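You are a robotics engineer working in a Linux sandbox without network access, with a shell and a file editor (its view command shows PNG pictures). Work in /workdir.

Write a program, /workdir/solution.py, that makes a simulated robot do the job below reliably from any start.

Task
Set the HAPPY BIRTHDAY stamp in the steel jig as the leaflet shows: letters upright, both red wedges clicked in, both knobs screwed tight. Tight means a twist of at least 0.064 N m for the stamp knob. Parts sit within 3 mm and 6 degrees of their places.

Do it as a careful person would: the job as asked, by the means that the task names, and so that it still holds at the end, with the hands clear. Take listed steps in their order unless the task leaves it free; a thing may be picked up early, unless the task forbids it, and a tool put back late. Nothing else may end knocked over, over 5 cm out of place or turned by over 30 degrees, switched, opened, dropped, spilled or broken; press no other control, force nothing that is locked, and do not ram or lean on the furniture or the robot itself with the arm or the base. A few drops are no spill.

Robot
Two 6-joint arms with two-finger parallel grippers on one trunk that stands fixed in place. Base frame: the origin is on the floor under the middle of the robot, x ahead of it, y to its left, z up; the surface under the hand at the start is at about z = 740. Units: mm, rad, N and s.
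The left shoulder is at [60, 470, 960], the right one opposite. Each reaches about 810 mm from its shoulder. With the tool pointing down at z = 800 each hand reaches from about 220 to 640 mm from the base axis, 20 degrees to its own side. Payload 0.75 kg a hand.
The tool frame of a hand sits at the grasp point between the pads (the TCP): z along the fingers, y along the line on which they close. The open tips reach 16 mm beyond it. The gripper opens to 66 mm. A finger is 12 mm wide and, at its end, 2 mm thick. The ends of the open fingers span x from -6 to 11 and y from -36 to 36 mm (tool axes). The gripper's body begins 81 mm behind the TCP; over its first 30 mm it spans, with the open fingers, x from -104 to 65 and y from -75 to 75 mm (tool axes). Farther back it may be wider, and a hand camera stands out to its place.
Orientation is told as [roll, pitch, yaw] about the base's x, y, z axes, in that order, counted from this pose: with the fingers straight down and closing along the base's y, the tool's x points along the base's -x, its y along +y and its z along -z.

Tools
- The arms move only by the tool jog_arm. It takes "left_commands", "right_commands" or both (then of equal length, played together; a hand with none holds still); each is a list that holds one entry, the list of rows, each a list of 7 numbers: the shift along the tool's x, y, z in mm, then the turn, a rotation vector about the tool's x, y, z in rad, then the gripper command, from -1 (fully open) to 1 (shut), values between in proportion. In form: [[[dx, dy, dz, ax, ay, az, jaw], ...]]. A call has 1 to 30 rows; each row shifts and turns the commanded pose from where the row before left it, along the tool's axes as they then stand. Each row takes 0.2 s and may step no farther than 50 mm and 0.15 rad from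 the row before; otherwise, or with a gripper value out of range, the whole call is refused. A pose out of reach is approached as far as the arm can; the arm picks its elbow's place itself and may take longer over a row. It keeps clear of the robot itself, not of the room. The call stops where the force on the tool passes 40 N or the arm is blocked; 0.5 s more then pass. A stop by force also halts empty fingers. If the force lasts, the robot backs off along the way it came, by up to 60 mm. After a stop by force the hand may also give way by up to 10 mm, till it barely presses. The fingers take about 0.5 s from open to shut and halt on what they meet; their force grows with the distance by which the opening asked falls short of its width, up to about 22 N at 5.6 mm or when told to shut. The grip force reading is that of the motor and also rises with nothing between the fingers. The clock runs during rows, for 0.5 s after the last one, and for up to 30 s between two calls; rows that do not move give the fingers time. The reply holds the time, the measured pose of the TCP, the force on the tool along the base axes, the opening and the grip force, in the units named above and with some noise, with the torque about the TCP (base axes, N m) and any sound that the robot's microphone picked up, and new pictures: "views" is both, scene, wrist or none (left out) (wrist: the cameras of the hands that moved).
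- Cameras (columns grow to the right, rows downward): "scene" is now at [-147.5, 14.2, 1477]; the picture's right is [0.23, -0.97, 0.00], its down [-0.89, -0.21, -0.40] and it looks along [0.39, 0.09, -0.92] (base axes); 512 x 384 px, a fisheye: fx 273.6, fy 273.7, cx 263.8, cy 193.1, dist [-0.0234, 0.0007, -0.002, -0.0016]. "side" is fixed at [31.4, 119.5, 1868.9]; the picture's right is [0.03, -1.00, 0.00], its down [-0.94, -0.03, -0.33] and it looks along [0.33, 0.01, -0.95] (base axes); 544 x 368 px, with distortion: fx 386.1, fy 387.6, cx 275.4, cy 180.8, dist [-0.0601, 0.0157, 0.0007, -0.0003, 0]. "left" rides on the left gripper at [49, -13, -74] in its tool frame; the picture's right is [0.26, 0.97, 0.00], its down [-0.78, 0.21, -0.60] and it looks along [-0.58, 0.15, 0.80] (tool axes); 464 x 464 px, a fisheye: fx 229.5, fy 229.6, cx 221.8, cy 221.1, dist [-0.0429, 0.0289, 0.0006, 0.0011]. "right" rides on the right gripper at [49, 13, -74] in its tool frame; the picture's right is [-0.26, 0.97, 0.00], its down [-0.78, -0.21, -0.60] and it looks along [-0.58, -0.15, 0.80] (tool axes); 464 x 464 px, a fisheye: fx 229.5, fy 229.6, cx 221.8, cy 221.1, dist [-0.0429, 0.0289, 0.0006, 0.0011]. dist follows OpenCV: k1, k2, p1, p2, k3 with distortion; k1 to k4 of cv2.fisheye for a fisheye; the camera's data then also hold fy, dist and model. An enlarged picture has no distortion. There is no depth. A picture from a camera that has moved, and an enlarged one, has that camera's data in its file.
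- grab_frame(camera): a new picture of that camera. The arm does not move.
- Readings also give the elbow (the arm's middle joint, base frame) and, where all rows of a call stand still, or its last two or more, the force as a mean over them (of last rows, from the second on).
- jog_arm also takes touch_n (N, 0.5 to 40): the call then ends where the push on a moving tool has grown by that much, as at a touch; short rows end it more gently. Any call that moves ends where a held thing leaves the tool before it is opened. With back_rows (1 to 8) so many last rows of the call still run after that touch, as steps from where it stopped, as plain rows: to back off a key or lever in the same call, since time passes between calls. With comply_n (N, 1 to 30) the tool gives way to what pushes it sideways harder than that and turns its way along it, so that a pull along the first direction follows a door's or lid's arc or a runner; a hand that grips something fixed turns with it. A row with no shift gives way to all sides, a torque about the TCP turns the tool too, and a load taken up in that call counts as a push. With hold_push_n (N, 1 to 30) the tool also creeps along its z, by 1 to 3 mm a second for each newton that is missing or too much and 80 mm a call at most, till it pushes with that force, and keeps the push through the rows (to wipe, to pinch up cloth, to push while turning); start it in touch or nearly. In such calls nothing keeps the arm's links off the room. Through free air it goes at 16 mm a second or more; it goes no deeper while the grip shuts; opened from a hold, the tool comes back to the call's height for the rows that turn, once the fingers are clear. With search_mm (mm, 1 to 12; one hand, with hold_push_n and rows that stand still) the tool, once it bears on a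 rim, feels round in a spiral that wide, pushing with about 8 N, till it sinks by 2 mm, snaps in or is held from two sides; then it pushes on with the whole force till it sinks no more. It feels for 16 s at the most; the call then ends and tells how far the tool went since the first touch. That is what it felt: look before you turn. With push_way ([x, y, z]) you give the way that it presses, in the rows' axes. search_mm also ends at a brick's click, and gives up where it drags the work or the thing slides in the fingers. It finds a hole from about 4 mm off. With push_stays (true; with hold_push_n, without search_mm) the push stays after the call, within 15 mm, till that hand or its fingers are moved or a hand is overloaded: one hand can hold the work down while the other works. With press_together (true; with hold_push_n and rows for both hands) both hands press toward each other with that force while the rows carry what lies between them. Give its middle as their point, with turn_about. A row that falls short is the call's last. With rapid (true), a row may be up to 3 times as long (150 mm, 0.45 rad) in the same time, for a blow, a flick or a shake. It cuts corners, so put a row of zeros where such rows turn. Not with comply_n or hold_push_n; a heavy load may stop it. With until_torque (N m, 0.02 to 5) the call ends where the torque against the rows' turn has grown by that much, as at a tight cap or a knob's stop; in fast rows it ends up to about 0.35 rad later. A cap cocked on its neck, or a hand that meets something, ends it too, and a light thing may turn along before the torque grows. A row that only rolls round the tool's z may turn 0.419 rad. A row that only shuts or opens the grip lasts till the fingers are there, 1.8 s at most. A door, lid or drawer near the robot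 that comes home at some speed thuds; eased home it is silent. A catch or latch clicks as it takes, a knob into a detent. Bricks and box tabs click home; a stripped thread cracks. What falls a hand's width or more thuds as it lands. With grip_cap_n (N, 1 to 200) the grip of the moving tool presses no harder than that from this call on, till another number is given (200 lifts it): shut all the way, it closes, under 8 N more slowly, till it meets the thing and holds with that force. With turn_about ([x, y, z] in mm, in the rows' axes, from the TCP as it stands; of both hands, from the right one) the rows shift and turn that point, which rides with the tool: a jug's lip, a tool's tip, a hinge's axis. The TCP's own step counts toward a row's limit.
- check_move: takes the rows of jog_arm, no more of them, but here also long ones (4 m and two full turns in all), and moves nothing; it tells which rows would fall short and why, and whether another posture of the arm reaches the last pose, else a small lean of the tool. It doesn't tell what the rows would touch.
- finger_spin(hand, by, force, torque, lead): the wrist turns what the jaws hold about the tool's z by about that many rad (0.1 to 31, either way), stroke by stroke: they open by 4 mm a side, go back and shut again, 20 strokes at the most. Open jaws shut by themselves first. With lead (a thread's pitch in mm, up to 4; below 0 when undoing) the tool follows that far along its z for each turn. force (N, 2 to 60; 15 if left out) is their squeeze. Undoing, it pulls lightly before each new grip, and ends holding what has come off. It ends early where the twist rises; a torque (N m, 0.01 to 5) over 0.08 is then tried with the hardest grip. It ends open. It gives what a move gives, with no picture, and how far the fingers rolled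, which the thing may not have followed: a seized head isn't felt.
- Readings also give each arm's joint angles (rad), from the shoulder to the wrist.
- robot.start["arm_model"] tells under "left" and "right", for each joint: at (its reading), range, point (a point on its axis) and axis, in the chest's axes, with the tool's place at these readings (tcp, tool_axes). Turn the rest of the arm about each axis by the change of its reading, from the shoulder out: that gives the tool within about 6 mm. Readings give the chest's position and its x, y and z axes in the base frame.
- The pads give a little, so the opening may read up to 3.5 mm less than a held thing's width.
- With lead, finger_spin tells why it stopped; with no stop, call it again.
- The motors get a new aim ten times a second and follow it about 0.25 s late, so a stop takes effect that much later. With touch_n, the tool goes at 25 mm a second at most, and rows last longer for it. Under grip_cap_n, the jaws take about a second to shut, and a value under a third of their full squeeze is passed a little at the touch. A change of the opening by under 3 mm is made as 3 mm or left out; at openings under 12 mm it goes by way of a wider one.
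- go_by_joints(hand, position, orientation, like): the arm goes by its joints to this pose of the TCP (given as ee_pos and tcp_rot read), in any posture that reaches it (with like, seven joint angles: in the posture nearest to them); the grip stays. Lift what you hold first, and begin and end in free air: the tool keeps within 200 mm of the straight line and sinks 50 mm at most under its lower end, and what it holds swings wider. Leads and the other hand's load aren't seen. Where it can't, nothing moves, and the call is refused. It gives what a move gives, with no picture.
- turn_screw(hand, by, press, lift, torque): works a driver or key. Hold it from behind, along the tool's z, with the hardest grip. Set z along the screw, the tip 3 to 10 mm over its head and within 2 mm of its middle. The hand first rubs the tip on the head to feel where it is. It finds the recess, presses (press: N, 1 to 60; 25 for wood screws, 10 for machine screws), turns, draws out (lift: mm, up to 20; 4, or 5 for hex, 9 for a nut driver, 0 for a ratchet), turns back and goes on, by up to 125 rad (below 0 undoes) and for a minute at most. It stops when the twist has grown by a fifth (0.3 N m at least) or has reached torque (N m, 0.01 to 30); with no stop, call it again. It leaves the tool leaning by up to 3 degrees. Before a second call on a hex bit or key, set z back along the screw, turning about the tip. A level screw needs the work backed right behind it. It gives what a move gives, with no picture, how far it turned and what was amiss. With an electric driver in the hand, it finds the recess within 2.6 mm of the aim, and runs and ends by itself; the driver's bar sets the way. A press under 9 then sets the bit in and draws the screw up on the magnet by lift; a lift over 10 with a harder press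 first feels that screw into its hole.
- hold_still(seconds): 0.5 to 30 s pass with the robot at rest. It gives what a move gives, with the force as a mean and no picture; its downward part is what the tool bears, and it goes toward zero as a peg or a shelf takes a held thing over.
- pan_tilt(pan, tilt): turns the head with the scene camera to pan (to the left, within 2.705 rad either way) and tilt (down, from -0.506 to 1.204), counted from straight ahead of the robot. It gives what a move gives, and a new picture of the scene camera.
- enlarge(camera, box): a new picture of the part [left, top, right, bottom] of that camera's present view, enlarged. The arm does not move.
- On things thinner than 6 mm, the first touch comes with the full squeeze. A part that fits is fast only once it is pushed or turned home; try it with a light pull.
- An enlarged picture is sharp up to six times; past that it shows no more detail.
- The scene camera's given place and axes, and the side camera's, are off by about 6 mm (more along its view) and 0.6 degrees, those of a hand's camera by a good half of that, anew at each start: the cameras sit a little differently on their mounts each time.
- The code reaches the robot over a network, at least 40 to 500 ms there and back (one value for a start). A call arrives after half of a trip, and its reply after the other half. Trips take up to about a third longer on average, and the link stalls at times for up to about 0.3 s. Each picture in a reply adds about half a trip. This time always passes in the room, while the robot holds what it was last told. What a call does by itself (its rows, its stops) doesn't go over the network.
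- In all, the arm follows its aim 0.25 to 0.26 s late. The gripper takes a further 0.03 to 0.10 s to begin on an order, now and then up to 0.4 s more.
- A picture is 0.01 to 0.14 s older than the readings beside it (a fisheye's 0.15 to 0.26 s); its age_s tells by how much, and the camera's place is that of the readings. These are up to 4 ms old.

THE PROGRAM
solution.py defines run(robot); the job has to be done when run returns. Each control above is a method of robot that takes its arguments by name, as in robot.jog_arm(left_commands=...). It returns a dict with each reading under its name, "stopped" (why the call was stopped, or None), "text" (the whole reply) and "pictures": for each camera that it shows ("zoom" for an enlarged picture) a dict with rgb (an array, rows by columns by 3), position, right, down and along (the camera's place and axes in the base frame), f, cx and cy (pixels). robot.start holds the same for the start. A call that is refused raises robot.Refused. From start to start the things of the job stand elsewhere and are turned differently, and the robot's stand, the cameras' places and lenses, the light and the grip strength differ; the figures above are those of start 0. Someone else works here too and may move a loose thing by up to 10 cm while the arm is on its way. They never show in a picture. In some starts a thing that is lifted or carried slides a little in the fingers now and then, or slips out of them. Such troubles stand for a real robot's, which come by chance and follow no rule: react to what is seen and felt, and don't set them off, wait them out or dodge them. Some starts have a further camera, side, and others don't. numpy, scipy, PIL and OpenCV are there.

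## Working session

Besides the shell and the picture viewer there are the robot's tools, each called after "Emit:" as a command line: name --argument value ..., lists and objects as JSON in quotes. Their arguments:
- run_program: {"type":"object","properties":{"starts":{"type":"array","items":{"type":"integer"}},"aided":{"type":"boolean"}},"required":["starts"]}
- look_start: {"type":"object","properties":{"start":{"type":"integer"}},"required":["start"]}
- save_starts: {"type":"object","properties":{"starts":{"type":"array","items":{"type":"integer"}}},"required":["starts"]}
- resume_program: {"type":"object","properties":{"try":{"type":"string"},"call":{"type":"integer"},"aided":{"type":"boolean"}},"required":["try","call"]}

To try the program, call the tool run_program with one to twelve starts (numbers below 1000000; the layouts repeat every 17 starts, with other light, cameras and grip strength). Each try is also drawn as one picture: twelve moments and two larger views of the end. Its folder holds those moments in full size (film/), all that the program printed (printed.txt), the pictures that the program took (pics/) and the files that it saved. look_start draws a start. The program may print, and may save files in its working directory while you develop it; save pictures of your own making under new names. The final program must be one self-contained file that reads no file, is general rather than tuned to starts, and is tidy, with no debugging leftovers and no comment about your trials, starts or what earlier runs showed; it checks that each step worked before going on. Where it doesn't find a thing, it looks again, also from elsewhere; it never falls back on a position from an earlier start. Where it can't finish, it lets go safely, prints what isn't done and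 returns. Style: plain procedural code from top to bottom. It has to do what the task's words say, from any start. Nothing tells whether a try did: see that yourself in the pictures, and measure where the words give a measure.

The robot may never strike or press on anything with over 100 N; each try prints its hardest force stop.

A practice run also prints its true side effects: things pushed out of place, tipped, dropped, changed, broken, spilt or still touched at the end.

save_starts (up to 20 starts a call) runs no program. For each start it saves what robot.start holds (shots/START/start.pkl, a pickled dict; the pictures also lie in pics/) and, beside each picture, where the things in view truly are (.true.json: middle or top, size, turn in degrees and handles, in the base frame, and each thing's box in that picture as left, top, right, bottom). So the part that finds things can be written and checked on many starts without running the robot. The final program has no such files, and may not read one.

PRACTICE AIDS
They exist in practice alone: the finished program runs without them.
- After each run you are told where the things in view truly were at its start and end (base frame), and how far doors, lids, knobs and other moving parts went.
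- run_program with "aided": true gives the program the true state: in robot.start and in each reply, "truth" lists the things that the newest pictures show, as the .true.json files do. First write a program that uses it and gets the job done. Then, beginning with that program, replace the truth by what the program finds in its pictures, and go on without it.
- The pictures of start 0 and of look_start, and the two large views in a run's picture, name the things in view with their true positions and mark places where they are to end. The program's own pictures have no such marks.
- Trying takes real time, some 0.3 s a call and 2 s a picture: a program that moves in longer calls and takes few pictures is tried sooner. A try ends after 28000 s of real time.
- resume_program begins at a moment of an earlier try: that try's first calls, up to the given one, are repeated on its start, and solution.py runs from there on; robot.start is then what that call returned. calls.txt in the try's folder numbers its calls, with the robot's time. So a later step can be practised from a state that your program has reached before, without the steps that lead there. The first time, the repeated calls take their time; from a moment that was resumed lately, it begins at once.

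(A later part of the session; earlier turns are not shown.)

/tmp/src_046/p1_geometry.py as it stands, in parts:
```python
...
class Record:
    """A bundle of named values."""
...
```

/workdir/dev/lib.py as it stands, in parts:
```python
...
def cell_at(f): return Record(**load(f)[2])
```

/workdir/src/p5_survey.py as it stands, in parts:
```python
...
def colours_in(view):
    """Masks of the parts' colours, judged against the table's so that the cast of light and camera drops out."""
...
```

```bash
cd /workdir; cat src/p5_survey.py
```

```text
# ---------------------------------------------------------------- the survey by the head camera

RESTING = (2, 2, 0.3, 0.1, 0.1, 5)
GLARE = 245


def thing_of(kind, pose):
    return Record(kind=kind, pose=pose, sign=None, lead=0.0, set=False, doubtful=False, examined=False)


def middle_of(thing):
    return carry(thing.pose, thing.kind.shape.middle)


def upright(thing):
    return thing.pose[2, 2] > 0.95


def stitch(whole, tiles):
    """One view without distortion from pictures that one camera took from one place."""
    view = Record(pose=whole.pose, focal=np.array([1000.0, 1000.0]), centre=np.array([900.0, 520.0]), fisheye=None)
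    points = origin(view.pose) + 1000 * rays(view, np.stack(np.meshgrid(np.arange(1800), np.arange(900)), -1))
    view.rgb = sample(whole.rgb, project(whole, points))
    depth = np.zeros(points.shape[:2])
    for tile in tiles:
        pixels = project(tile, points)
        inside = np.minimum(pixels, np.array(tile.rgb.shape[1::-1]) - 1 - pixels).min(-1)
        view.rgb[inside > depth] = sample(tile.rgb, pixels)[inside > depth]
        depth = np.maximum(depth, inside)
    return view


def level_grid(xs, ys, height):
    x, y = np.meshgrid(xs, ys, indexing='ij')
    return np.stack([x, y, np.full(x.shape, height)], -1)


def tints_of(rgb):
    """Red and blue against green, whatever the brightness."""
    level = np.log(rgb + 8.0)
    return level[..., ::2] - level[..., 1:2]


def table_tint(views):
    tints = []
    for view in views:
        pixels = project(view, level_grid(range(300, 640, 10), range(-400, 400, 10), TABLE))
        rgb = sample(view.rgb, pixels)
        tints.append(tints_of(rgb)[in_picture(view, pixels, 60) & (rgb[..., 1] < GLARE)])
    return np.median(np.vstack(tints), 0)


def colours_in(view):
    """Masks of the parts' colours, judged against the table's so that the cast of light and camera drops out."""
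    smooth = cv2.GaussianBlur(view.rgb.astype(np.float32), (0, 0), 1)
    red, blue = np.moveaxis(tints_of(smooth) - view.tint, -1, 0)
    hue = np.arctan2(blue - 0.15, red - 0.11) / DEG
    warm = (red > 0.13) & (np.hypot(blue - 0.15, red - 0.11) > 0.15)
    bare, glare = np.hypot(red, blue) < 0.09, smooth[..., 1] > GLARE
    return {'table': bare, 'teal': red < -0.13, 'red': warm & (hue > -18), 'wood': warm & (hue < -18),
            'brown': warm & (hue < -18) & (hue > -53), 'tan': warm & (hue < -53),
            'grey': np.where(glare, smooth[..., 2] > 225, ~bare & ~warm & (red > 0)), 'glare': glare}


def blobs_in(mask, least):
    """The boxes (left, top, width, height) round a mask's larger blobs, the largest first."""
    mask = cv2.morphologyEx(mask.astype(np.uint8), cv2.MORPH_OPEN, np.ones((3, 3), np.uint8))
    stats = cv2.connectedComponentsWithStats(mask)[2][1:]
    return [row[:4] for row in stats[np.argsort(-stats[:, 4])] if row[4] >= least]


def table_bounds(view):
    """The near right and the far left corner of the table top that the view shows."""
    grid = level_grid(np.arange(150, 1100, 4.0), np.arange(-850, 750, 4.0), TABLE)
    bare = sample(colours_in(view)['table'].astype(np.uint8), project(view, grid))
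    rows, columns = (np.flatnonzero(bare.mean(axis) > 0.2) for axis in (1, 0))
    return grid[rows[0], columns[0], :2], grid[rows[-1], columns[-1], :2]


def silhouette(view, solids, pose, corner=(0, 0), size=None):
    mask = np.zeros(size or view.rgb.shape[:2], np.uint8)
    for solid in solids:
        pixels = np.rint(16 * np.clip(project(view, carry(pose, solid)) - corner, -1e4, 1e4)).astype(np.int32)
        cv2.fillConvexPoly(mask, cv2.convexHull(pixels), 1, shift=4)
    return mask


def best_match(view, evidence, blob, kinds, yaws, rests=None):
    """The kind and resting pose that explain most of the picture at a blob, and how well they agree with it.

    Evidence has one layer for the part's colour and one for a stamp's top: 1 for, -1 against, 0 where unknown.
    """
    centre = blob[:2] + blob[2:] / 2
    best, most = (None, None, 0.0), 0.0
    for kind in kinds:
        for rest in kind.rests[:rests]:
            height = TABLE + carry(rest, kind.shape.middle)[2]
            spot = on_level(view, centre, height)
            half = int(kind.radius * view.focal[0] / ((spot - origin(view.pose)) @ view.pose[:3, 2])) + 8
            span = np.maximum(blob[2:] // 2, 10)
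            areas = [cv2.getRectSubPix(layer, tuple(2 * (span + half) + 1), tuple(centre)) for layer in evidence]
            for pose in rigid(spot - (height - TABLE) * Z, np.multiply.outer(yaws, Z)) @ rest:
                window = centre - half, (2 * half + 1, 2 * half + 1)
                body = silhouette(view, kind.shape.solids, pose, *window).astype(np.float32)
                shows_top = kind.name == 'stamp' and carry(inv(pose), origin(view.pose))[2] > STAMP_HEIGHT
                top = silhouette(view, [kind.shape.solids[0][1::2]] * int(shows_top), pose, *window).astype(np.float32)
                scores = sum(cv2.matchTemplate(area, pattern, cv2.TM_CCORR)
                             for area, pattern in zip(areas, (body - top, top)) if pattern.any())
                _, score, _, at = cv2.minMaxLoc(scores)
                if score > most:
                    shift = on_level(view, centre + at - span, height) - spot
                    best, most = (kind, rigid(shift) @ pose, score / body.sum()), score
    return best


def find_all(view, colours, free, kinds, least, step, most=99, legible=False):
    """The things of these kinds in the free part of a view, which is left smaller by them.

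    With legible, only stamps that stand and can be read are taken.
    """
    found, tried = [], set()
    seeds = colours[kinds[0].colour]
    own = colours['wood'] if kinds[0].colour in ('tan', 'brown') else seeds
    votes = [np.where(own, 1 - 0.4 * colours['glare'], np.where(colours['glare'] | colours['teal'], 0, -1)),
             np.where(own | colours['table'], -1, 1)]
    while len(found) < most:
        blobs = [blob for blob in blobs_in(seeds & free, least) if tuple(blob) not in tried]
        if not blobs:
            break
        tried.add(tuple(blobs[0]))
        evidence = [np.where(free, layer, -0.2).astype(np.float32) for layer in votes]
        kind, pose, score = best_match(view, evidence, blobs[0], kinds, np.arange(0, 360, step) * DEG, legible or None)
        thing = thing_of(kind, pose)
        if score > 0.35 and (kind.name == 'stamp' and identify(view, thing, 8, 10) or not legible):
            turns = range(0, 180, 30) if thing.sign == FLOWER else (0,)
            fits = [fit([view], thing.kind.shape, thing.pose @ about(Z, turn * DEG), RESTING) for turn in turns]
            thing.pose, share = max(fits, key=lambda result: result[1])
            if share > 0.4 or kind is not JIG:
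                claim(view, free, thing)
                found.append(thing)
    return found


def claim(view, free, thing):
    free &= cv2.dilate(silhouette(view, thing.kind.shape.solids, thing.pose), np.ones((3, 3), np.uint8)) == 0


def identify(view, stamp, reach, step):
    """Read a stamp's top if the view shows it, and keep the reading if it is the clearest so far."""
    if unit(carry(inv(stamp.pose), origin(view.pose)) - STAMP_HEIGHT * Z)[2] < 0.25:
        return False
    sign, pose, match, lead = read_top(view, stamp.pose, reach, step)
    if match > 0.72 and lead * match > stamp.lead:
        stamp.sign, stamp.lead, stamp.pose = sign, lead * match, pose
        stamp.kind = FLOWER_STAMP if sign == FLOWER else LETTER_STAMP
    return match > 0.72


def find_leaflet(view, colours):
    """The leaflet, by the teal drawing on it."""
    teal = ndimage.binary_closing(ndimage.binary_opening(colours['teal'], iterations=2), iterations=5)
    outlines = cv2.findContours(teal.astype(np.uint8), cv2.RETR_EXTERNAL, cv2.CHAIN_APPROX_SIMPLE)[0]
    for hull in sorted(map(cv2.convexHull, outlines), key=cv2.contourArea)[:-3:-1]:
        evidence = cv2.fillConvexPoly(np.full(teal.shape, -1, np.float32), hull, 1)
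        _, pose, score = best_match(view, [evidence], np.array(cv2.boundingRect(hull)), [DRAWING],
                                    np.arange(-120, -59, 3) * DEG)
        if score > 0.6:
            return thing_of(LEAFLET, fit([view], DRAWING.shape, pose, (6, 6, 1, 0.2, 0.2, 2))[0])
    raise Trouble('the leaflet is not found')


def arrows_in(view, pose):
    """How much the places of the arrows, on a frame in this pose, stand out in red from the teal on both sides."""
    contrasts = []
    for y in (-SLOT_MIDDLE, SLOT_MIDDLE):
        pixels = project(view, carry(pose, level_grid(range(77, 88), (y - 9, y, y + 9), FRAME_HEIGHT)))
        red = sample(cv2.GaussianBlur(view.rgb[..., 0], (0, 0), 1), pixels) + 30.0
        contrasts.append(np.log(red[:, 1] / red[:, ::2].max(1)).max())
    return np.maximum(contrasts, 0).mean()


def find_frame(view, colours, free):
    """The frame, if the view shows it. Glare may bleach all of it but its walls."""
    near = cv2.dilate((colours['teal'] & free).astype(np.uint8), np.ones((71, 71), np.uint8)) > 0
    teal = colours['teal'] | near & colours['glare'] & colours['grey']
    frames = find_all(view, {**colours, 'teal': teal}, free, [FRAME], 700, 6, 1)
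    for frame in frames:
        frame.pose = max((frame.pose, frame.pose @ about(Z, np.pi)), key=lambda pose: arrows_in(view, pose))
    return frames


def survey(view, bounds, known, hidden=0):
    """All things that a view shows on the table, apart from those that are known and from its hidden pixels."""
    colours, (low, high) = colours_in(view), bounds
    free = silhouette(view, [block(*zip(low + 3, high - 3), (TABLE,))], np.eye(4)) > hidden
    kinds = [thing.kind for thing in known]
    things = [] if LEAFLET in kinds else [find_leaflet(view, colours)]
    for thing in known + things:
        if thing.kind not in (JIG, FRAME):
            claim(view, free, thing)
    if FRAME not in kinds:
        things += find_frame(view, colours, free)
    things += find_all(view, colours, free, STAMPS, 80, 20, legible=True)
    things += find_all(view, colours, free, [WEDGE], 150, 12)
    things += find_all(view, colours, free, [KNOB], 150, 12)
    things += find_all(view, colours, free, STAMPS, 80, 20)
    if JIG not in kinds:
        for jig in find_all(view, colours, free, [JIG], 2500, 6, 1):
            jig.pose = jig.pose @ JIG.twins[int(jig.pose[1, 0] > 0)]
            things.append(jig)
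    return things
```

```bash
cd /workdir; python3 -c "
from PIL import Image
import glob
fs=['v0267_048_survey.jpg','v0272_049_pose.jpg','v0272_050_pose.jpg','v0103_005_survey.jpg','v0106_006_survey.jpg','v0108_007_survey.jpg']
ims=[Image.open('runs/052_start257/'+f) for f in fs]
print([i.size for i in ims])
W=520
m=Image.new('RGB',(W*3,W*2))
for k,i in enumerate(ims):
    i=i.copy(); i.thumbnail((W,W)); m.paste(i,((k%3)*W,(k//3)*W))
m.save('/tmp/m.png')
"
```

```text
[(464, 464), (464, 464), (464, 464), (464, 464), (464, 464), (464, 464)]
```

View /tmp/m.png

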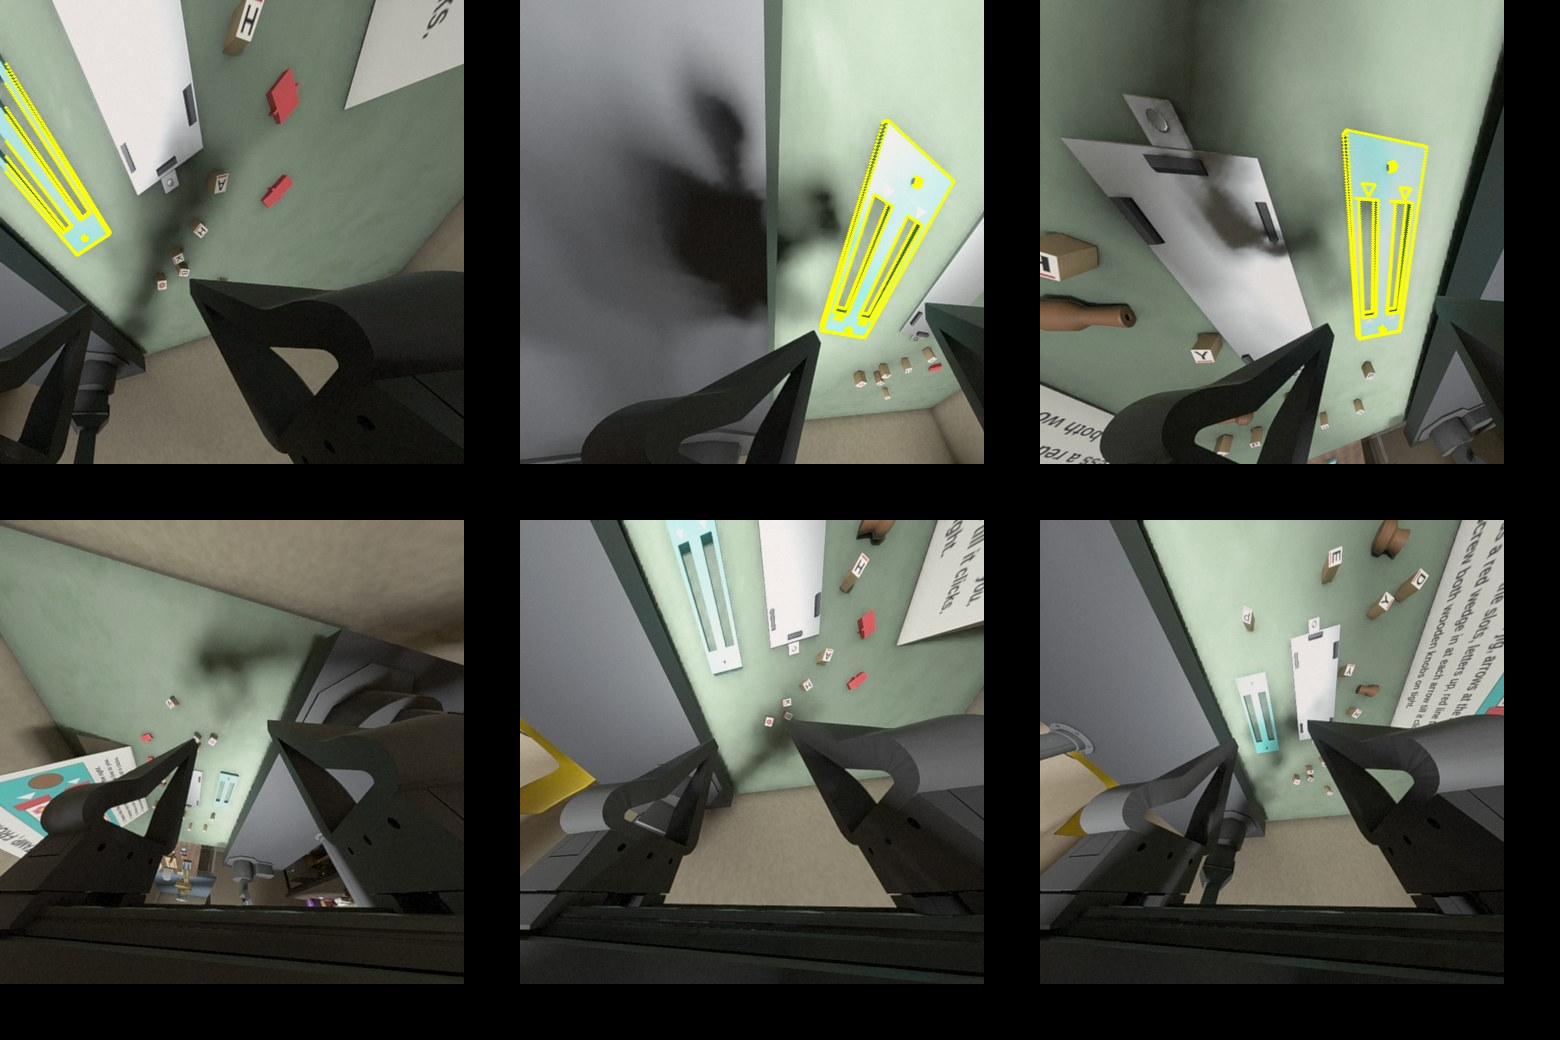

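```bash
cd /workdir; cat dev/pv.py; cat dev/t_arrow.py; cat dev/t_gain.py; ls runs/052_start257/pics | head; ls runs/052_start257/pics | wc -l; cat dev/x_blind.py
```

```text
exec(open('dev/lib.py').read())
import json, os, re
def pic(f):
    d = json.load(open(f[:-4] + '.json')); d['rgb'] = cv2.imread(f)[..., ::-1].copy(); return d
def num(f): return int(os.path.basename(f).split('_')[0])
def head_views(run):
    fs = sorted(glob.glob(run + '/pics/*.png'), key=num); byn = {num(f): f for f in fs}
    for f in fs:
        n = num(f)
        if f.endswith('scene.png') and all(byn.get(n + k, '').endswith('zoom.png') for k in range(1, 7)):
            v = stitch(view_of(pic(f)), [view_of(pic(byn[n + k])) for k in range(1, 7)])
            v.tint = table_tint([v]); yield n, v
exec(open('dev/pv.py').read())
from multiprocessing import Pool
cv2.setNumThreads(1)
def f(s):
    v=Record(**pickle.load(open(f'/tmp/hv/{s}.pkl','rb'))); v.tint=table_tint([v]); c=colours_in(v); low,high=table_bounds(v)
    free = silhouette(v, [block(*zip(low + 3, high - 3), (TABLE,))], np.eye(4)) > 0
    claim(v,free,find_leaflet(v,c)); fr=find_frame(v,c,free)
    if not fr: return (int(s)%17,int(s),None)
    p=fr[0].pose
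    return (int(s)%17,int(s),origin(p)[:2].round(),round(heading(p)/DEG),round(arrows_in(v,p),2),round(arrows_in(v,p@about(Z,np.pi)),2))
ss=[os.path.basename(p)[:-4] for p in glob.glob('/tmp/hv/*.pkl')]
with Pool(2) as p: out=sorted(p.map(f,ss),key=lambda o:o[:2])
for l,g in itertools.groupby(out,lambda o:o[0]): print(l,' '.join(f'{o[1]}:{o[3]}({o[4]:.2f}/{o[5]:.2f})' if len(o)>3 else f'{o[1]}:NONE' for o in g))
exec(open('dev/pv.py').read())
from multiprocessing import Pool
cv2.setNumThreads(1)
def gained(s,g):
    v=Record(**pickle.load(open(f'/tmp/hv/{s}.pkl','rb')))
    v.rgb=np.clip(v.rgb*float(g),0,255).astype(np.uint8); v.tint=table_tint([v]); return v
def go(s,g):
    v=gained(s,g)
    try: return survey(v,table_bounds(v),[])
    except Exception as e: return repr(e)
def f(a):
    s,gs=a; base=go(s,gs[0]); txt=[]
    for g in gs:
        th=base if g==gs[0] else go(s,g)
        if isinstance(th,str): txt.append(f'{g}: {th}'); continue
        found=Counter((t.kind.name,t.sign) for t in th); lack=list((PARTS+Counter([('jig',None)])-found).elements()); bad=[]
        for t in th:
            c=[b for b in base if b.kind.name==t.kind.name]
            if not c: bad.append('+'+t.kind.name); continue
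            b=min(c,key=lambda b:apart(b,t)); d=apart(b,t); a=min(norm(turn_of(inv(b.pose)@t.pose@w)) for w in t.kind.twins)/DEG
            if d>2.5 or (a>6 and t.kind is not KNOB): bad.append(f'{t.kind.name}{t.sign or ""}:{d:.0f}/{a:.0f}')
        fr=[t for t in th if t.kind is FRAME]
        txt.append(f'{g}: n={len(th)} '+(('F%s %d '%(origin(fr[0].pose)[:2].round(),heading(fr[0].pose)/DEG)) if fr and g==gs[0] else '')+' '.join('-'+n+(q or '') for n,q in lack)+' '+' '.join(bad))
    return f'{s} | '+' | '.join(txt)
if __name__=='__main__':
    gs=[float(x) for x in sys.argv[1].split(',')]
    ss=sys.argv[2:] or sorted(os.path.basename(p)[:-4] for p in glob.glob('/tmp/hv/*.pkl'))
    with Pool(2) as p:
        for t in p.imap(f,[(s,gs) for s in ss]): print(t,flush=True)
000_left.json
000_left.png
000_right.json
000_right.png
000_scene.json
000_scene.png
000_side.json
000_side.png
001_scene.json
001_scene.png
392

_survey2 = survey
def survey(view, bounds, known, *a):
    things = _survey2(view, bounds, known, *a)
    head = view.rgb.shape[1] == 1800
    for t in things:
        pass
    return [t for t in things if not (head and t.kind in HIDE)]
HIDE = [JIG, FRAME]
_wrap('arrows_in', lambda r, b, *a: say('ARROWS %.2f' % r))
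_wrap('seek_jig', lambda r, b, *a: say('JIG', origin(r.pose), heading(r.pose) / DEG))
_attempt3 = attempt
def attempt(cell, name, step, *a):
    if DEV.step >= 3 and step is not withdraw: return False
    return _attempt3(cell, name, step, *a)
```

```bash
cd /workdir; cat src/pa_skills.py
```

```text
# ---------------------------------------------------------------- measuring with a hand's camera

def finger_solids(side):
    (tip_xs, root_xs), (tip_ys, root_ys), (tip_z, root_z) = FINGER
    root = block(root_xs, side * np.array(root_ys), (root_z,))
    return [np.vstack([root, end]) for end in (block(tip_xs, side * np.array(tip_ys), (tip_z,)),
                                               block((-22, 33), (9 * side, 26 * side), (-62,)))]


FINGER_FACES = {side: [faces_of(solid) for solid in finger_solids(side)] for side in (-1, 1)}
ON_TABLE = (3, 3, 1, 0.4, 0.4, 5)
IN_HAND = (2, 0.4, 2, 0.7, 5, 0.7)


def apart(thing, other):
    return norm(middle_of(thing) - middle_of(other))


def end_for_end(thing):
    middle = thing.kind.shape.middle
    return thing.pose @ rigid(middle, np.pi * X) @ rigid(-middle)


def screens_near(cell, thing):
    return [(faces, other.pose, 0.3) for other in cell.things for faces in other.kind.shape.faces
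            if other is not thing and not other.doubtful
            and apart(thing, other) < thing.kind.radius + other.kind.radius + 40]


def measure(cell, arm, view, thing, spread, axes=None):
    """Fit a thing's pose in a hand's view. Keeps it and returns the share of edges found if that is enough, else 0.

    A knob's turn about its own axis does not show, and is left as it was.
    """
    screens = [(faces, arm.tool @ rigid(side * arm.width / 2 * Y), 0.7)
               for side, solids in FINGER_FACES.items() for faces in solids]
    pose, share = fit([view], thing.kind.shape, thing.pose, spread, axes, screens + screens_near(cell, thing))
    if share < 0.4:
        return 0.0
    if thing.kind is KNOB:
        pose = pose @ about(Z, -turn_of(inv(thing.pose) @ pose)[2])
    thing.pose = pose
    if thing is arm.load:
        arm.hold = inv(arm.tool) @ pose
    return share


def view_on(cell, arm, thing):
    return hand_view(cell, arm, around(middle_of(thing), min(thing.kind.radius + 18, 90)))


def misread(view, thing):
    """Whether a view shows a stamp to have another sign, or to be turned another way, than it was taken to."""
    seen = thing_of(thing.kind, thing.pose)
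    if thing.sign is None or not identify(view, seen, 2, 90) or seen.lead < 0.07:
        return False
    return seen.sign != thing.sign or (seen.sign != FLOWER and seen.pose[:3, 0] @ thing.pose[:3, 0] < 0.5)


def doubt(thing, reason):
    """Mark a part as one to be looked for anew, and give the trouble that this is."""
    thing.set, thing.doubtful, thing.examined = False, True, False
    return Trouble(f'the {thing.kind.name} {reason}')


def confirm(cell, arm, thing):
    """Measure a part before it is gripped, and make sure that it lies as the plan took it to."""
    view = view_on(cell, arm, thing)
    spread = np.multiply(ON_TABLE, (1, 1, 1, 1, 1, 0.3) if thing.kind is FRAME else 1)
    share = measure(cell, arm, view, thing, spread)
    if thing.kind is WEDGE and not thing.examined:
        pose, thing.pose = thing.pose, end_for_end(thing)
        reversed_share, red = measure(cell, arm, view, thing, spread), colours_in(view)['red']
        first, second = (silhouette(view, WEDGE.shape.solids, trial) > 0 for trial in (pose, thing.pose))
        if reversed_share > max(share + 2 * ((second != red).sum() - (first != red).sum()) / first.sum(), 0.6):
            thing.examined = True
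            raise Trouble('the wedge lies the other way round')
        thing.pose = pose
    if share < (0.4 if thing.examined else 0.55) or misread(view, thing):
        raise doubt(thing, 'is not as it was seen')


def see_load(cell, arm, view):
    """Measure how the hand holds its load."""
    spread = np.multiply(IN_HAND, (1, 1, 1, 1, 0.4, 1) if arm.load.kind is FRAME else 1)
    share = 0.0
    for width in (1, 3):
        before = arm.hold
        found = measure(cell, arm, view, arm.load, width * spread, arm.tool)
        arm.hold, share = (arm.hold, found) if found > share + 0.1 else (before, share)
        arm.load.pose = arm.tool @ arm.hold
        if share > 0.8:
            break
    return share


def check_load(cell, arm, view=None):
    if arm.width < 8:
        raise Trouble(f'the {arm.load.kind.name} has slipped out of the fingers')
    if not see_load(cell, arm, view or view_on(cell, arm, arm.load)):
        raise Trouble(f'the {arm.load.kind.name} is not seen between the fingers')


def slants():
    """Many turns of a hand that points more or less down."""
    spin, lean, roll = np.random.default_rng(2).uniform(0, (360, 60, 360), (2500, 3)).T * DEG
    return about(Z, spin) @ about(Y, lean) @ about(Z, roll) @ DOWN


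def go_to_best(cell, tools, costs):
    """Take an open hand to the cheapest of these poses that has room to spare. Returns its arm and the pose."""
    choices = []
    for arm in cell.arms:
        joints = joints_for(arm, tools)
        totals = costs + strain(joints) + 0.3 * arm.parked
        best = [k for k in np.argsort(totals)[:300] if np.isfinite(totals[k])]
        gaps = arm_clearance(arm, joints[best], WIDE_OPEN, obstacles(cell), 13)
        choices += [(totals[k], arm, tools[k]) for k, gap in zip(best, gaps) if gap > 12]
    if not choices:
        raise Trouble('no hand can get to a place')
    _, arm, tool = min(choices, key=lambda choice: choice[0])
    arm.opening = WIDE_OPEN
    travel(cell, arm, tool)
    return arm, tool


def look_at(cell, point, way, distance, reach):
    """A view of what is within reach of a point, by a hand that is a distance off and sees it from about this way."""
    tools = rigid(point) @ slants() @ rigid(-distance * Z)
    sights = unit(carry(tools, (49, 0, -74)) - point)
    arm, _ = go_to_best(cell, tools, 4 * norm(sights - unit(way), axis=1))
    return hand_view(cell, arm, around(point, np.array([reach, reach, min(reach, 60)])))


# ---------------------------------------------------------------- picking up and putting down

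def take(cell, move):
    """Look at a part from above it, grip it and lift it."""
    arm, thing = move.arm, move.thing
    cell.tried.append(thing.pose @ move.approach)
    arm.opening = WIDE_OPEN
    travel(cell, arm, hover(thing.pose @ move.approach))
    confirm(cell, arm, thing)
    tool = thing.pose @ move.approach
    lift = max(TABLE + 3 - carry(tool, block(FINGER[0][0], (-15, 15), FINGER[2][:1]))[:, 2].min(), 0)
    tool = raised(tool, lift)
    thing.examined = False
    set_jaws(cell, arm, min(move.width + 2 * move.gap, WIDE_OPEN))
    glide(cell, arm, hover(tool), raised(tool, 18))
    settle(cell, arm, raised(tool, 9), 2.0)
    settle(cell, arm, tool, 1.3)
    set_jaws(cell, arm, 0.0)
    if not -4.5 < arm.width - move.width < move.gap:
        raise doubt(thing, 'is not between the fingers')
    arm.load, arm.hold = thing, rigid(-lift * tool[2, :3]) @ inv(move.grasp)
    glide(cell, arm, hover(tool))
    check_load(cell, arm)
    cell.tried.pop()


def rise(cell, arm):
    """Lift a hand that is low down straight up, as far as the arm can."""
    if carry(arm.goal, FINGERTIP)[2] < TABLE + 70:
        way = line(arm.goal, hover(arm.goal), 8)
        glide(cell, arm, *way[np.isfinite(joints_for(arm, way)).all(1)][-1:], touching=True)


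def let_go(cell, arm, gap=JAW_GAP, pressing=True):
    """Open the jaws and lift the hand clear."""
    if pressing:
        ease(cell, arm)
    arm.load = None
    set_jaws(cell, arm, min(arm.width + 2 + 2 * gap, WIDE_OPEN) if arm.opening == 0 else arm.opening)
    rise(cell, arm)
    set_jaws(cell, arm, WIDE_OPEN)


def check_room(cell, arm, pose):
    """Make sure that the hand, as it now holds its load, can put it in a pose."""
    joints = joints_for(arm, (pose @ inv(arm.hold))[None])
    if np.isinf(strain(joints)) or arm_clearance(arm, joints, arm.width + 6, obstacles(cell, arm.load), 1) < -1.5:
        raise Trouble(f'the {arm.load.kind.name} has shifted too far in the fingers')


def set_down(cell, arm, target):
    thing, tool = arm.load, target @ inv(arm.hold)
    glide(cell, arm, hover(tool), raised(tool, 8))
    settle(cell, arm, raised(tool, 3), 2.0)
    glide(cell, arm, raised(tool, -2))
    let_go(cell, arm, pressing=False)
    thing.pose = target


def put_down(cell, arm, target):
    travel(cell, arm, hover(target @ inv(arm.hold)))
    check_load(cell, arm)
    check_room(cell, arm, target)
    set_down(cell, arm, target)


def put_aside(cell, arm):
    """Put the load down at any free place, however it is held."""
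    thing = arm.load
    see_load(cell, arm, view_on(cell, arm, thing))
    as_held = Record(grasps=inv(arm.hold)[None], widths=np.array([arm.width + 1]))
    for rests in (None, [resting(thing.kind.shape, thing.pose)]):
        stages, fees = stages_for(cell, thing, rests)
        poses = stages[:, None] @ thing.kind.twins
        costs = grasp_costs(arm, as_held, poses, obstacles(cell, thing), JAW_GAP)[..., 0] + fees[:, None]
        if np.isfinite(costs).any():
            target = poses.reshape(-1, 4, 4)[costs.argmin()]
            travel(cell, arm, hover(target @ inv(arm.hold)))
            return set_down(cell, arm, target)
    raise Trouble(f'there is no place to put the {thing.kind.name} down')


def free_hands(cell):
    """After a trouble, leave both hands empty, open and clear of things."""
    for arm in cell.arms:
        if arm.load:
            ease(cell, arm)
            rise(cell, arm)
            if arm.width > 8:
                put_aside(cell, arm)
            else:
                cell.things.remove(arm.load)
        if arm.opening < WIDE_OPEN:
            let_go(cell, arm)


def make_room(cell, thing):
    """Move the loose neighbour away that most hinders the gripping of a part."""
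    def free_without(*others):
        return np.isfinite(pick_costs(cell, thing, obstacles(cell, thing, *others))[0]).any()

    def rank(other):
        return apart(thing, other) + 150 * (other.sign in cell.homes) + 200 * (not free_without(other))

    near = [other for other in loose(cell) if other is not thing and not other.doubtful and apart(thing, other) < 150]
    if free_without(*near) and not free_without():
        for other in sorted(near, key=rank):
            move = plan_move(cell, other)
            if move:
                cell.shifted.add(other.sign)
                take(cell, move)
                return put_down(cell, move.arm, move.target)
    raise doubt(thing, 'cannot be brought to its place')


def bring(cell, parts, goal=None, extra=0.0):
    """Get the handiest of some parts into the hand that can put it in a goal, or else in any free place.

    It goes by way of the table if need be. Returns that arm and the pose to put the part in.
    """
    for _ in range(7):
        moves = [move for move in (plan_move(cell, thing, goal, extra) for thing in parts) if move]
        if not moves:
            make_room(cell, parts[0])
            continue
        move = min(moves, key=lambda move: move.cost)
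        take(cell, move)
        if move.last:
            return move.arm, move.target
        put_down(cell, move.arm, move.target)
        parts = [move.thing]
    raise Trouble(f'there is no way to bring the {parts[0].kind.name}')
```

```bash
cd /workdir; cat src/p6_arms.py; cat dev/lib.py; ls runs/052_start257/pics | grep png | sed -n 40,110p | tr '\n' ' '; cat runs/052_start257/calls.txt | sed -n 98,112p | cut -c1-200
```

```text
# ---------------------------------------------------------------- moving an arm

JOINT_LOW = np.array([-2.0, -1.5, 0.47, -2.9, 0.2, -2.9])
JOINT_HIGH = np.array([2.0, 1.2, 2.9, 2.9, 2.05, 2.9])
SAG = np.array([0, -8, 0, 2, -2, 0]) * 1e-3
LEAST_STEP = np.array([1, 1, 1.5, 3, 3, 3]) * 1e-3
STIFFNESS = np.array([43, 265, 227, 10, 37, 10]) * 1e3
WIDE_OPEN = 66.0


def read_tool(reply, name):
    return rigid(reply[name + '_ee_pos'], Rotation.from_euler('xyz', reply[name + '_tcp_rot']).as_rotvec()) @ DOWN


def arm_of(start, name):
    """An arm's state. Joints and tool are the true ones, as far as its errors are calibrated."""
    lens = view_of(start['pictures'][name])
    mount = inv(read_tool(start, name)) @ lens.pose
    shoulder = np.array([60.0, 470 * SIDES[name], 960])
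    arm = Record(name=name, side=SIDES[name], lens=lens, nominal_shoulder=shoulder, shoulder=shoulder,
                 nominal_mount=mount, mount=mount, offsets=np.zeros(6), lean=np.zeros(6), push=0.0,
                 opening=WIDE_OPEN, width=WIDE_OPEN, load=None, hold=None, parked=False, tint=None)
    locate(arm, read_tool(start, name))
    arm.goal = arm.tool
    return arm


def read_joints(arm, read):
    return joints_for(Record(shoulder=arm.nominal_shoulder), read, nearest=True)


def locate(arm, read):
    arm.read = read
    arm.joints = read_joints(arm, read) + arm.offsets
    arm.tool = tool_at(arm, arm.joints)
    if arm.load:
        arm.load.pose = arm.tool @ arm.hold


def note(cell, reply):
    cell.clicks += any(sound in str(reply.get('heard')) for sound in ('snap', 'click'))
    for arm in cell.arms:
        arm.width = reply[arm.name + '_width']
        locate(arm, read_tool(reply, arm.name))
    return reply


def jog(cell, arm, steps, **options):
    """Play rows of six numbers with the arm's present opening."""
    rows = [[*map(float, step), 1 - 2 * float(arm.opening) / WIDE_OPEN] for step in steps]
    arm.parked = False
    for first in range(0, len(rows), 30):
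        reply = note(cell, cell.robot.jog_arm(**{arm.name + '_commands': [rows[first:first + 30]]}, **options))
        if reply['stopped']:
            arm.lean, arm.push, arm.goal = -SAG / play_at(arm.joints), 0.0, arm.tool
            if not options:
                raise Trouble(f"the {arm.name} arm was stopped: {reply['stopped']}")
            break
    return reply


def play_at(joints):
    """How far each joint's aim has to go back before friction lets the joint follow."""
    return (np.array([3.5, 30, 10, 5, 7, 5]) + np.multiply.outer(joints[..., 1], [0, 13, 0, 0, 0, 0])) * 1e-3


def give_at(arm, joints):
    """How far each joint's aim has to go on for the fingertips to push down with one newton."""
    nudged = carry(tool_at(arm, joints[:, None] + 1e-4 * np.eye(6)), FINGERTIP)
    return (carry(tool_at(arm, joints), FINGERTIP)[:, 2:] - nudged[..., 2]) / 1e-4 / STIFFNESS


def follow(cell, arm, path, lead=0.5, push=0.0, **options):
    """Move along a path of joint angles from its first on, and come to push down by so many newtons on the way.

    Each aim leads its joint by a share of the play, in the direction in which the joint goes. For a push, the
    shoulder is not led upward, so that the hand never pulls on what it holds.
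    """
    if not np.isfinite(path).all() or (np.abs(np.diff(path, axis=0)) > 1).any():
        raise Trouble(f'a move is out of the {arm.name} arm\'s reach')
    leans, least = [arm.lean], -lead * np.array([1, push == 0, 1, 1, 1, 1])
    for step in np.diff(path, axis=0):
        leans.append(np.clip(leans[-1] + step / LEAST_STEP, least, lead))
    pushes = arm.push + np.clip(push - arm.push, *np.outer((-3, 3), np.arange(len(path))))[:, None]
    aims = tool_at(arm, path - arm.offsets + SAG + leans * play_at(path) + pushes * give_at(arm, path))
    steps = []
    for change in inv(aims[:-1]) @ aims[1:]:
        count = int(max(norm(origin(change)) / 49, norm(turn_of(change)) / 0.149)) + 1
        turn = turn_of(change) / count
        steps += [[*carry(rigid(turn=-k * turn), origin(change) / count), *turn] for k in range(count)]
    arm.lean, arm.push, arm.goal = leans[-1], pushes[-1, 0], tool_at(arm, path[-1])
    return jog(cell, arm, steps + [np.zeros(6)] * 2, **options)


def line(start, end, stride):
    """Poses along a straight way, at most a stride apart; a degree of turn counts as three mm."""
    shift, turn = origin(end) - origin(start), turn_of(end @ inv(start))
    shares = np.linspace(0, 1, 2 + int(max(norm(shift), 3 * norm(turn) / DEG) / stride))[1:, None]
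    return rigid(origin(start) + shares * shift, shares * turn) @ rigid(-origin(start)) @ start


def glide(cell, arm, *tools, stride=8.0, touching=False, **options):
    """Move in straight lines: from where the tool is or, while it is touching something, from its last goal."""
    start = arm.goal if touching else arm.tool
    ways = [line(*ends, stride) for ends in zip((start, *tools), tools)]
    return follow(cell, arm, joints_for(arm, np.vstack([start[None], *ways])), **options)


def ease(cell, arm):
    """Take the push off a hand that bears on something."""
    follow(cell, arm, np.linspace(joints_for(arm, arm.goal), arm.joints, 2 + int(arm.push / 3)), lead=0)


def miss(arm, tool, point=FINGERTIP):
    return carry(tool, point) - carry(arm.tool, point)


def settle(cell, arm, tool, tolerance, point=FINGERTIP):
    """Glide to a pose, and correct till a point of the tool is within a tolerance of it that grows after some tries."""
    for extra in 0.3 * np.maximum(np.arange(-3, 7), 0):
        reply = glide(cell, arm, tool)
        if norm(miss(arm, tool, point)) < tolerance + extra or reply[arm.name + '_ft_force'][2] > 14:
            break
    if norm(miss(arm, tool, point)) > tolerance + 2:
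        raise Trouble(f'the {arm.name} hand does not get where it is sent')


def feel_round(cell, arm, tool, radius):
    """Take a hand that bears on something once round a level circle."""
    glide(cell, arm, *rigid(carry(about(Z, np.arange(9) * np.pi / 4), radius * X)) @ tool, tool, touching=True)


def set_jaws(cell, arm, opening):
    arm.opening = opening
    jog(cell, arm, np.zeros((4, 6)))


def raised(pose, height):
    return rigid(np.multiply.outer(height, Z)) @ pose
import sys, glob, pickle, time
sys.path.insert(0, '/workdir/dev')
for _f in sorted(glob.glob('/workdir/src/p*.py')): exec(compile(open(_f).read(), _f, 'exec'))
from mont import mont
np.set_printoptions(suppress=True, linewidth=200, precision=2)
def overlay(view, items, screens=(), gamma=0.7, scale=1.0):
    im = cv2.resize((255*(view.rgb[..., ::-1]/255.)**gamma).astype(np.uint8), None, fx=scale, fy=scale, interpolation=cv2.INTER_CUBIC)
    for shape, pose, col in items:
        for u in project(view, carry(pose, shape.points[edges_in_view(view, shape, pose, list(screens))])):
            cv2.circle(im, tuple(np.round(((u + .5)*scale - .5)*16).astype(int)), 13, col, -1, cv2.LINE_AA, 4)
    return im
def survey_log(s):
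    return pickle.load(open(glob.glob(f'/workdir/runs/00[89]_start{s}/log.pkl')[0], 'rb'))
import io, zlib
def say(*a): print(*a)
_KINDS = dict(L=LETTER_STAMP, F=FLOWER_STAMP, FRAME=FRAME, WEDGE=WEDGE, KNOB=KNOB, JIG=JIG, LEAFLET=LEAFLET, Record=Record)
class _U(pickle.Unpickler):
    def persistent_load(s, k): return _KINDS[k]
    def find_class(s, m, n): return Record if n == 'SimpleNamespace' else super().find_class(m, n)
def load(f):
    b = open(f, 'rb').read()
    return _U(io.BytesIO(zlib.decompress(b) if f.endswith('.bin') else b)).load()
def cell_at(f): return Record(**load(f)[2])
104_zoom.png 105_zoom.png 106_zoom.png 107_zoom.png 111_zoom.png 117_zoom.png 122_zoom.png 129_zoom.png 132_zoom.png 136_zoom.png 138_zoom.png 143_zoom.png 145_zoom.png 150_zoom.png 153_zoom.png 160_zoom.png 168_zoom.png 175_zoom.png 178_scene.png 179_zoom.png 180_zoom.png 181_zoom.png 182_zoom.png 183_zoom.png 184_zoom.png 187_zoom.png 190_zoom.png 192_zoom.png 194_zoom.png 197_zoom.png 200_zoom.png 204_zoom.png 206_zoom.png 210_zoom.png 212_zoom.png 217_zoom.png 220_zoom.png 227_zoom.png 234_zoom.png 240_zoom.png 244_scene.png 245_zoom.png 246_zoom.png 247_zoom.png 248_zoom.png 249_zoom.png 250_zoom.png 254_zoom.png 256_zoom.png 259_zoom.png 261_zoom.png 263_zoom.png 268_zoom.png 270_zoom.png 273_zoom.png 277_zoom.png 280_zoom.png 282_zoom.png 290_zoom.png 293_zoom.png 297_scene.png 298_zoom.png 299_zoom.png 300_zoom.png 301_zoom.png 302_zoom.png 303_zoom.png 306_zoom.png 310_zoom.png 314_zoom.png 316_zoom.png 98 300.2 s jog_arm
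99 305.6 s jog_arm
100 305.7 s enlarge
101 312.3 s jog_arm
102 315.7 s jog_arm
103 315.7 s enlarge
104 322.4 s jog_arm
105 323.2 s jog_arm
106 323.2 s enlarge
107 328.1 s jog_arm
108 328.1 s enlarge
109 334.8 s jog_arm
110 337.8 s jog_arm
111 341.6 s jog_arm
112 341.6 s enlarge
```

```bash
cd /workdir; cat src/p7_clearance.py | sed -n 1,113p; grep -n "def hand_view" -A28 src/p8*.py; grep -n "tint" src/*.py
```

```text
# ---------------------------------------------------------------- keeping clear of things

def hand_balls(arm, opening):
    """Balls (x, y, z, radius) that cover a hand, in the tool's axes."""
    balls = [(55, -14 * arm.side, -83, 16), (35, 0, -102, 19), (-82, 0, -122, 31), (-45, 0, -112, 25),
             (0, 0, -135, 48), (0, 0, -175, 42), (0, 0, -205, 48)] + [(0, y, -97, 24) for y in range(-60, 61, 20)]
    for s in (-1, 1):
        for share in (0.02, 0.1, 0.2, 0.32, 0.46, 0.62, 0.8, 1):
            (left, right), (inner, outer), z = (tip + share * np.subtract(root, tip) for tip, root in FINGER)
            radius, y = (outer - inner) / 2, s * (opening + inner + outer) / 2
            balls += [(x, y, z, radius) for x in np.linspace(left + 0.6 * radius, right - 0.6 * radius, 4)]
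        balls += [(x, s * (opening / 2 + 12), z, 13) for x in (-9, 16) for z in (-34, -50, -66)]
    return np.array(balls)


def load_balls(kind, hold):
    points = kind.shape.points[::len(kind.shape.points) // 80]
    return np.c_[carry(hold, points), np.zeros(len(points))]


def boxes_of(things):
    return [(thing.pose @ place, half, rounding) for thing in things for place, half, rounding in thing.kind.boxes]


def obstacles(cell, *but):
    """Boxes (pose, half sizes, rounding) for table, walls, the robot's deck, the next table and the things."""
    (_, right), (back, left) = cell.bounds
    room = [((0, -2000, 0), (2000, 2000, TABLE)),
            ((-2000, -2000, 0), (2000, right, 2000)), ((back, -2000, 0), (2000, 2000, 2000)),
            ((-500, -700, 0), (182, 700, 835)), ((0, left, 0), (2000, 2000, 860))]
    return ([(rigid(np.add(low, high) / 2), np.subtract(high, low) / 2, 0.0) for low, high in room]
            + boxes_of([thing for thing in cell.things if thing not in but]))


def clearance(poses, balls, boxes, enough):
    """For each pose, the gap between balls that ride on it and the nearest box, up to what is enough."""
    gaps = np.full(len(poses), float(enough))
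    centres = carry(poses, balls[:, :3]).reshape(-1, 3)
    radii, owners = np.tile(balls[:, 3], len(poses)), np.repeat(np.arange(len(poses)), len(balls))
    low, high = (np.ascontiguousarray(centres.T + s * (radii + enough)) for s in (-1, 1))
    for pose, half, rounding in boxes if len(poses) else ():
        middle, extent = origin(pose)[:, None], np.abs(pose[:3, :3]) @ half[:, None]
        near = np.flatnonzero(((low < middle + extent) & (high > middle - extent)).all(0))
        beyond = np.abs((centres[near] - origin(pose)) @ pose[:3, :3]) - half + rounding
        distance = norm(np.maximum(beyond, 0), axis=1) + np.minimum(beyond.max(1), 0) - rounding
        np.minimum.at(gaps, owners[near], distance - radii[near])
    return gaps


ELBOW_BALLS = np.array([(0, 0, 300, 45)], float)
FOREARM_BALLS = np.array([(0, 0, z, 45) for z in range(0, 300, 50)], float)


def arm_clearance(arm, joints, opening, boxes, enough, load=np.zeros((0, 4))):
    covers = ELBOW_BALLS, FOREARM_BALLS, np.vstack([hand_balls(arm, opening), load])
    return np.min([clearance(poses, balls, boxes, enough) for poses, balls in zip(links(arm, joints), covers)], 0)


def strain(joints):
    """A cost that grows as a joint nears the end of its range, and is infinite beyond it."""
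    slack = np.nan_to_num(np.minimum(joints - JOINT_LOW, JOINT_HIGH - joints), nan=-1).min(-1)
    return np.where(slack > 0, np.exp(-slack / 0.12), np.inf)


def sweep(arm, start, end):
    """Joint angles evenly on the way from one set to another, a row apart.

    An arm that is nearly straight goes slowly, because its joints' friction then reads as a large force.
    """
    tools = tool_at(arm, np.linspace(start, end, 11))
    changes = inv(tools[:-1]) @ tools[1:]
    rows = 10 * max(norm(origin(changes), axis=1).max() / 36, norm(turn_of(changes), axis=1).max() / 0.135)
    rows = max(rows, np.abs(end - start).max() / 0.25) * np.interp(min(start[2], end[2]), (0.9, 1.3), (3, 1))
    return np.linspace(start, end, 2 + int(rows))[1:]


def parking(arm):
    return joints_for(arm, rigid((250, 480 * arm.side, 1000)) @ DOWN)


def travel(cell, arm, tool):
    """Go to a pose through free air, in an arc as high as it takes. The other arm is parked first."""
    goal, start = joints_for(arm, tool), arm.joints
    if not np.isfinite(goal).all():
        raise Trouble(f'a place is out of the {arm.name} arm\'s reach')
    if np.abs(goal - parking(arm)).max() > 0.01:
        park(cell, *[other for other in cell.arms if other is not arm])
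    boxes = obstacles(cell, arm.load)
    load = load_balls(arm.load.kind, arm.hold) if arm.load else np.zeros((0, 4))
    opening = max(arm.opening, arm.width)
    ends = arm_clearance(arm, np.array([start, goal]), opening, boxes, 25, load)
    best = (-np.inf, None)
    for middle, lift in itertools.product(([], [parking(arm)]), (0.05, 0.12, 0.22, 0.35)):
        up = np.array([0, -lift, 0, 0, 0, 0])
        stops = [start, start + up, *middle, goal + up, goal]
        legs = [sweep(arm, *leg) for leg in zip(stops, stops[1:])]
        gaps = [arm_clearance(arm, leg, opening, boxes, 25, load).min() for leg in legs]
        room = min(gaps[0] - (ends[0] - 25), *gaps[1:-1], gaps[-1] - (ends[1] - 25))
        best = max(best, (room, legs), key=lambda route: route[0])
        if room > 22:
            break
    if best[0] < 8:
        raise Trouble(f'the {arm.name} arm has no free way')
    follow(cell, arm, np.vstack([start, *best[1]]))


def park(cell, *arms):
    for arm in arms:
        if not arm.parked:
            travel(cell, arm, tool_at(arm, parking(arm)))
            arm.parked = True
25:def hand_view(cell, arm, points):
26-    """An enlarged view of these points by a hand's camera, with the camera's true pose."""
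27-    arm.lens.pose = arm.tool @ arm.mount
28-    nominal = arm.read @ arm.nominal_mount
29-    view = enlarged(cell, arm.name, arm.lens, points)
30-    locate(arm, rigid(origin(view.pose) - origin(nominal)) @ arm.read)
31-    view.pose, view.tint = arm.lens.pose @ inv(nominal) @ view.pose, arm.tint
32-    return view
33-
34-
35-def around(centre, reach):
36-    return centre + reach * np.vstack([np.eye(3), -np.eye(3)])
37-
38-
39-# ---------------------------------------------------------------- calibration
40-
41-def finger_outline(opening):
42-    """A model of the open fingers' outline as the hand's camera sees it."""
43-    (tip_xs, root_xs), (tip_ys, root_ys), (tip_z, root_z) = FINGER
44-    points, ways = [], []
45-    for s in (-1, 1):
46-        inner, outer, inner_root, outer_root = s * (opening / 2 + np.array([*tip_ys, *root_ys]))
47-        back = np.array([tip_xs[0], inner, tip_z])
48-        for a, b, count in ((back, (tip_xs[1], inner, tip_z), 12), (back, (root_xs[0], inner_root, root_z), 20),
49-                            (np.array([tip_xs[1], outer, tip_z]), (16.1, outer_root, root_z), 20)):
50-            points += list(np.linspace(a, b, count + 2)[1:-1])
51-            ways += [unit(b - a)] * count
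52-    facing = np.tile(unit(X - Z), (len(points), 1))
53-    return Record(faces=[], points=np.array(points), ways=np.array(ways), first=facing, second=facing,
src/p5_survey.py:40:def tints_of(rgb):
src/p5_survey.py:46:def table_tint(views):
src/p5_survey.py:47:    tints = []
src/p5_survey.py:51:        tints.append(tints_of(rgb)[in_picture(view, pixels, 60) & (rgb[..., 1] < GLARE)])
src/p5_survey.py:52:    return np.median(np.vstack(tints), 0)
src/p5_survey.py:58:    red, blue = np.moveaxis(tints_of(smooth) - view.tint, -1, 0)
src/p6_arms.py:24:                 opening=WIDE_OPEN, width=WIDE_OPEN, load=None, hold=None, parked=False, tint=None)
src/p8_calibration.py:21:    view.tint = table_tint([view])
src/p8_calibration.py:31:    view.pose, view.tint = arm.lens.pose @ inv(nominal) @ view.pose, arm.tint
src/p8_calibration.py:172:        arm.tint = table_tint([view for view, _ in shots[-1]])
```

```bash
cd /workdir; cat > /tmp/t1.py <<'E'
exec(open('dev/pv.py').read())
cell=cell_at('runs/052_start257/ck0076_02.bin')
print([a.tint for a in cell.arms])
ims=[]
for n in (132,136,138,143,145,150):
    f=f'runs/052_start257/pics/{n}_zoom.png'
    rgb=cv2.imread(f)[...,::-1]
    row=[rgb]
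    for a in cell.arms:
        v=Record(rgb=rgb,tint=a.tint); c=colours_in(v)
        m=np.zeros_like(rgb); m[c['table']]=(60,60,60); m[c['grey']&c['glare']]=(255,255,255); m[c['teal']]=(0,200,200); m[c['glare']&~c['grey']&~c['teal']]=(255,255,0)
        row.append(m)
    ims.append(np.vstack([cv2.resize(r,(300,300)) for r in row]))
cv2.imwrite('/tmp/m.png',np.hstack(ims)[...,::-1])
E
python3 /tmp/t1.py
```

```text
[array([-0.13, -0.14]), array([-0.11, -0.16])]
```

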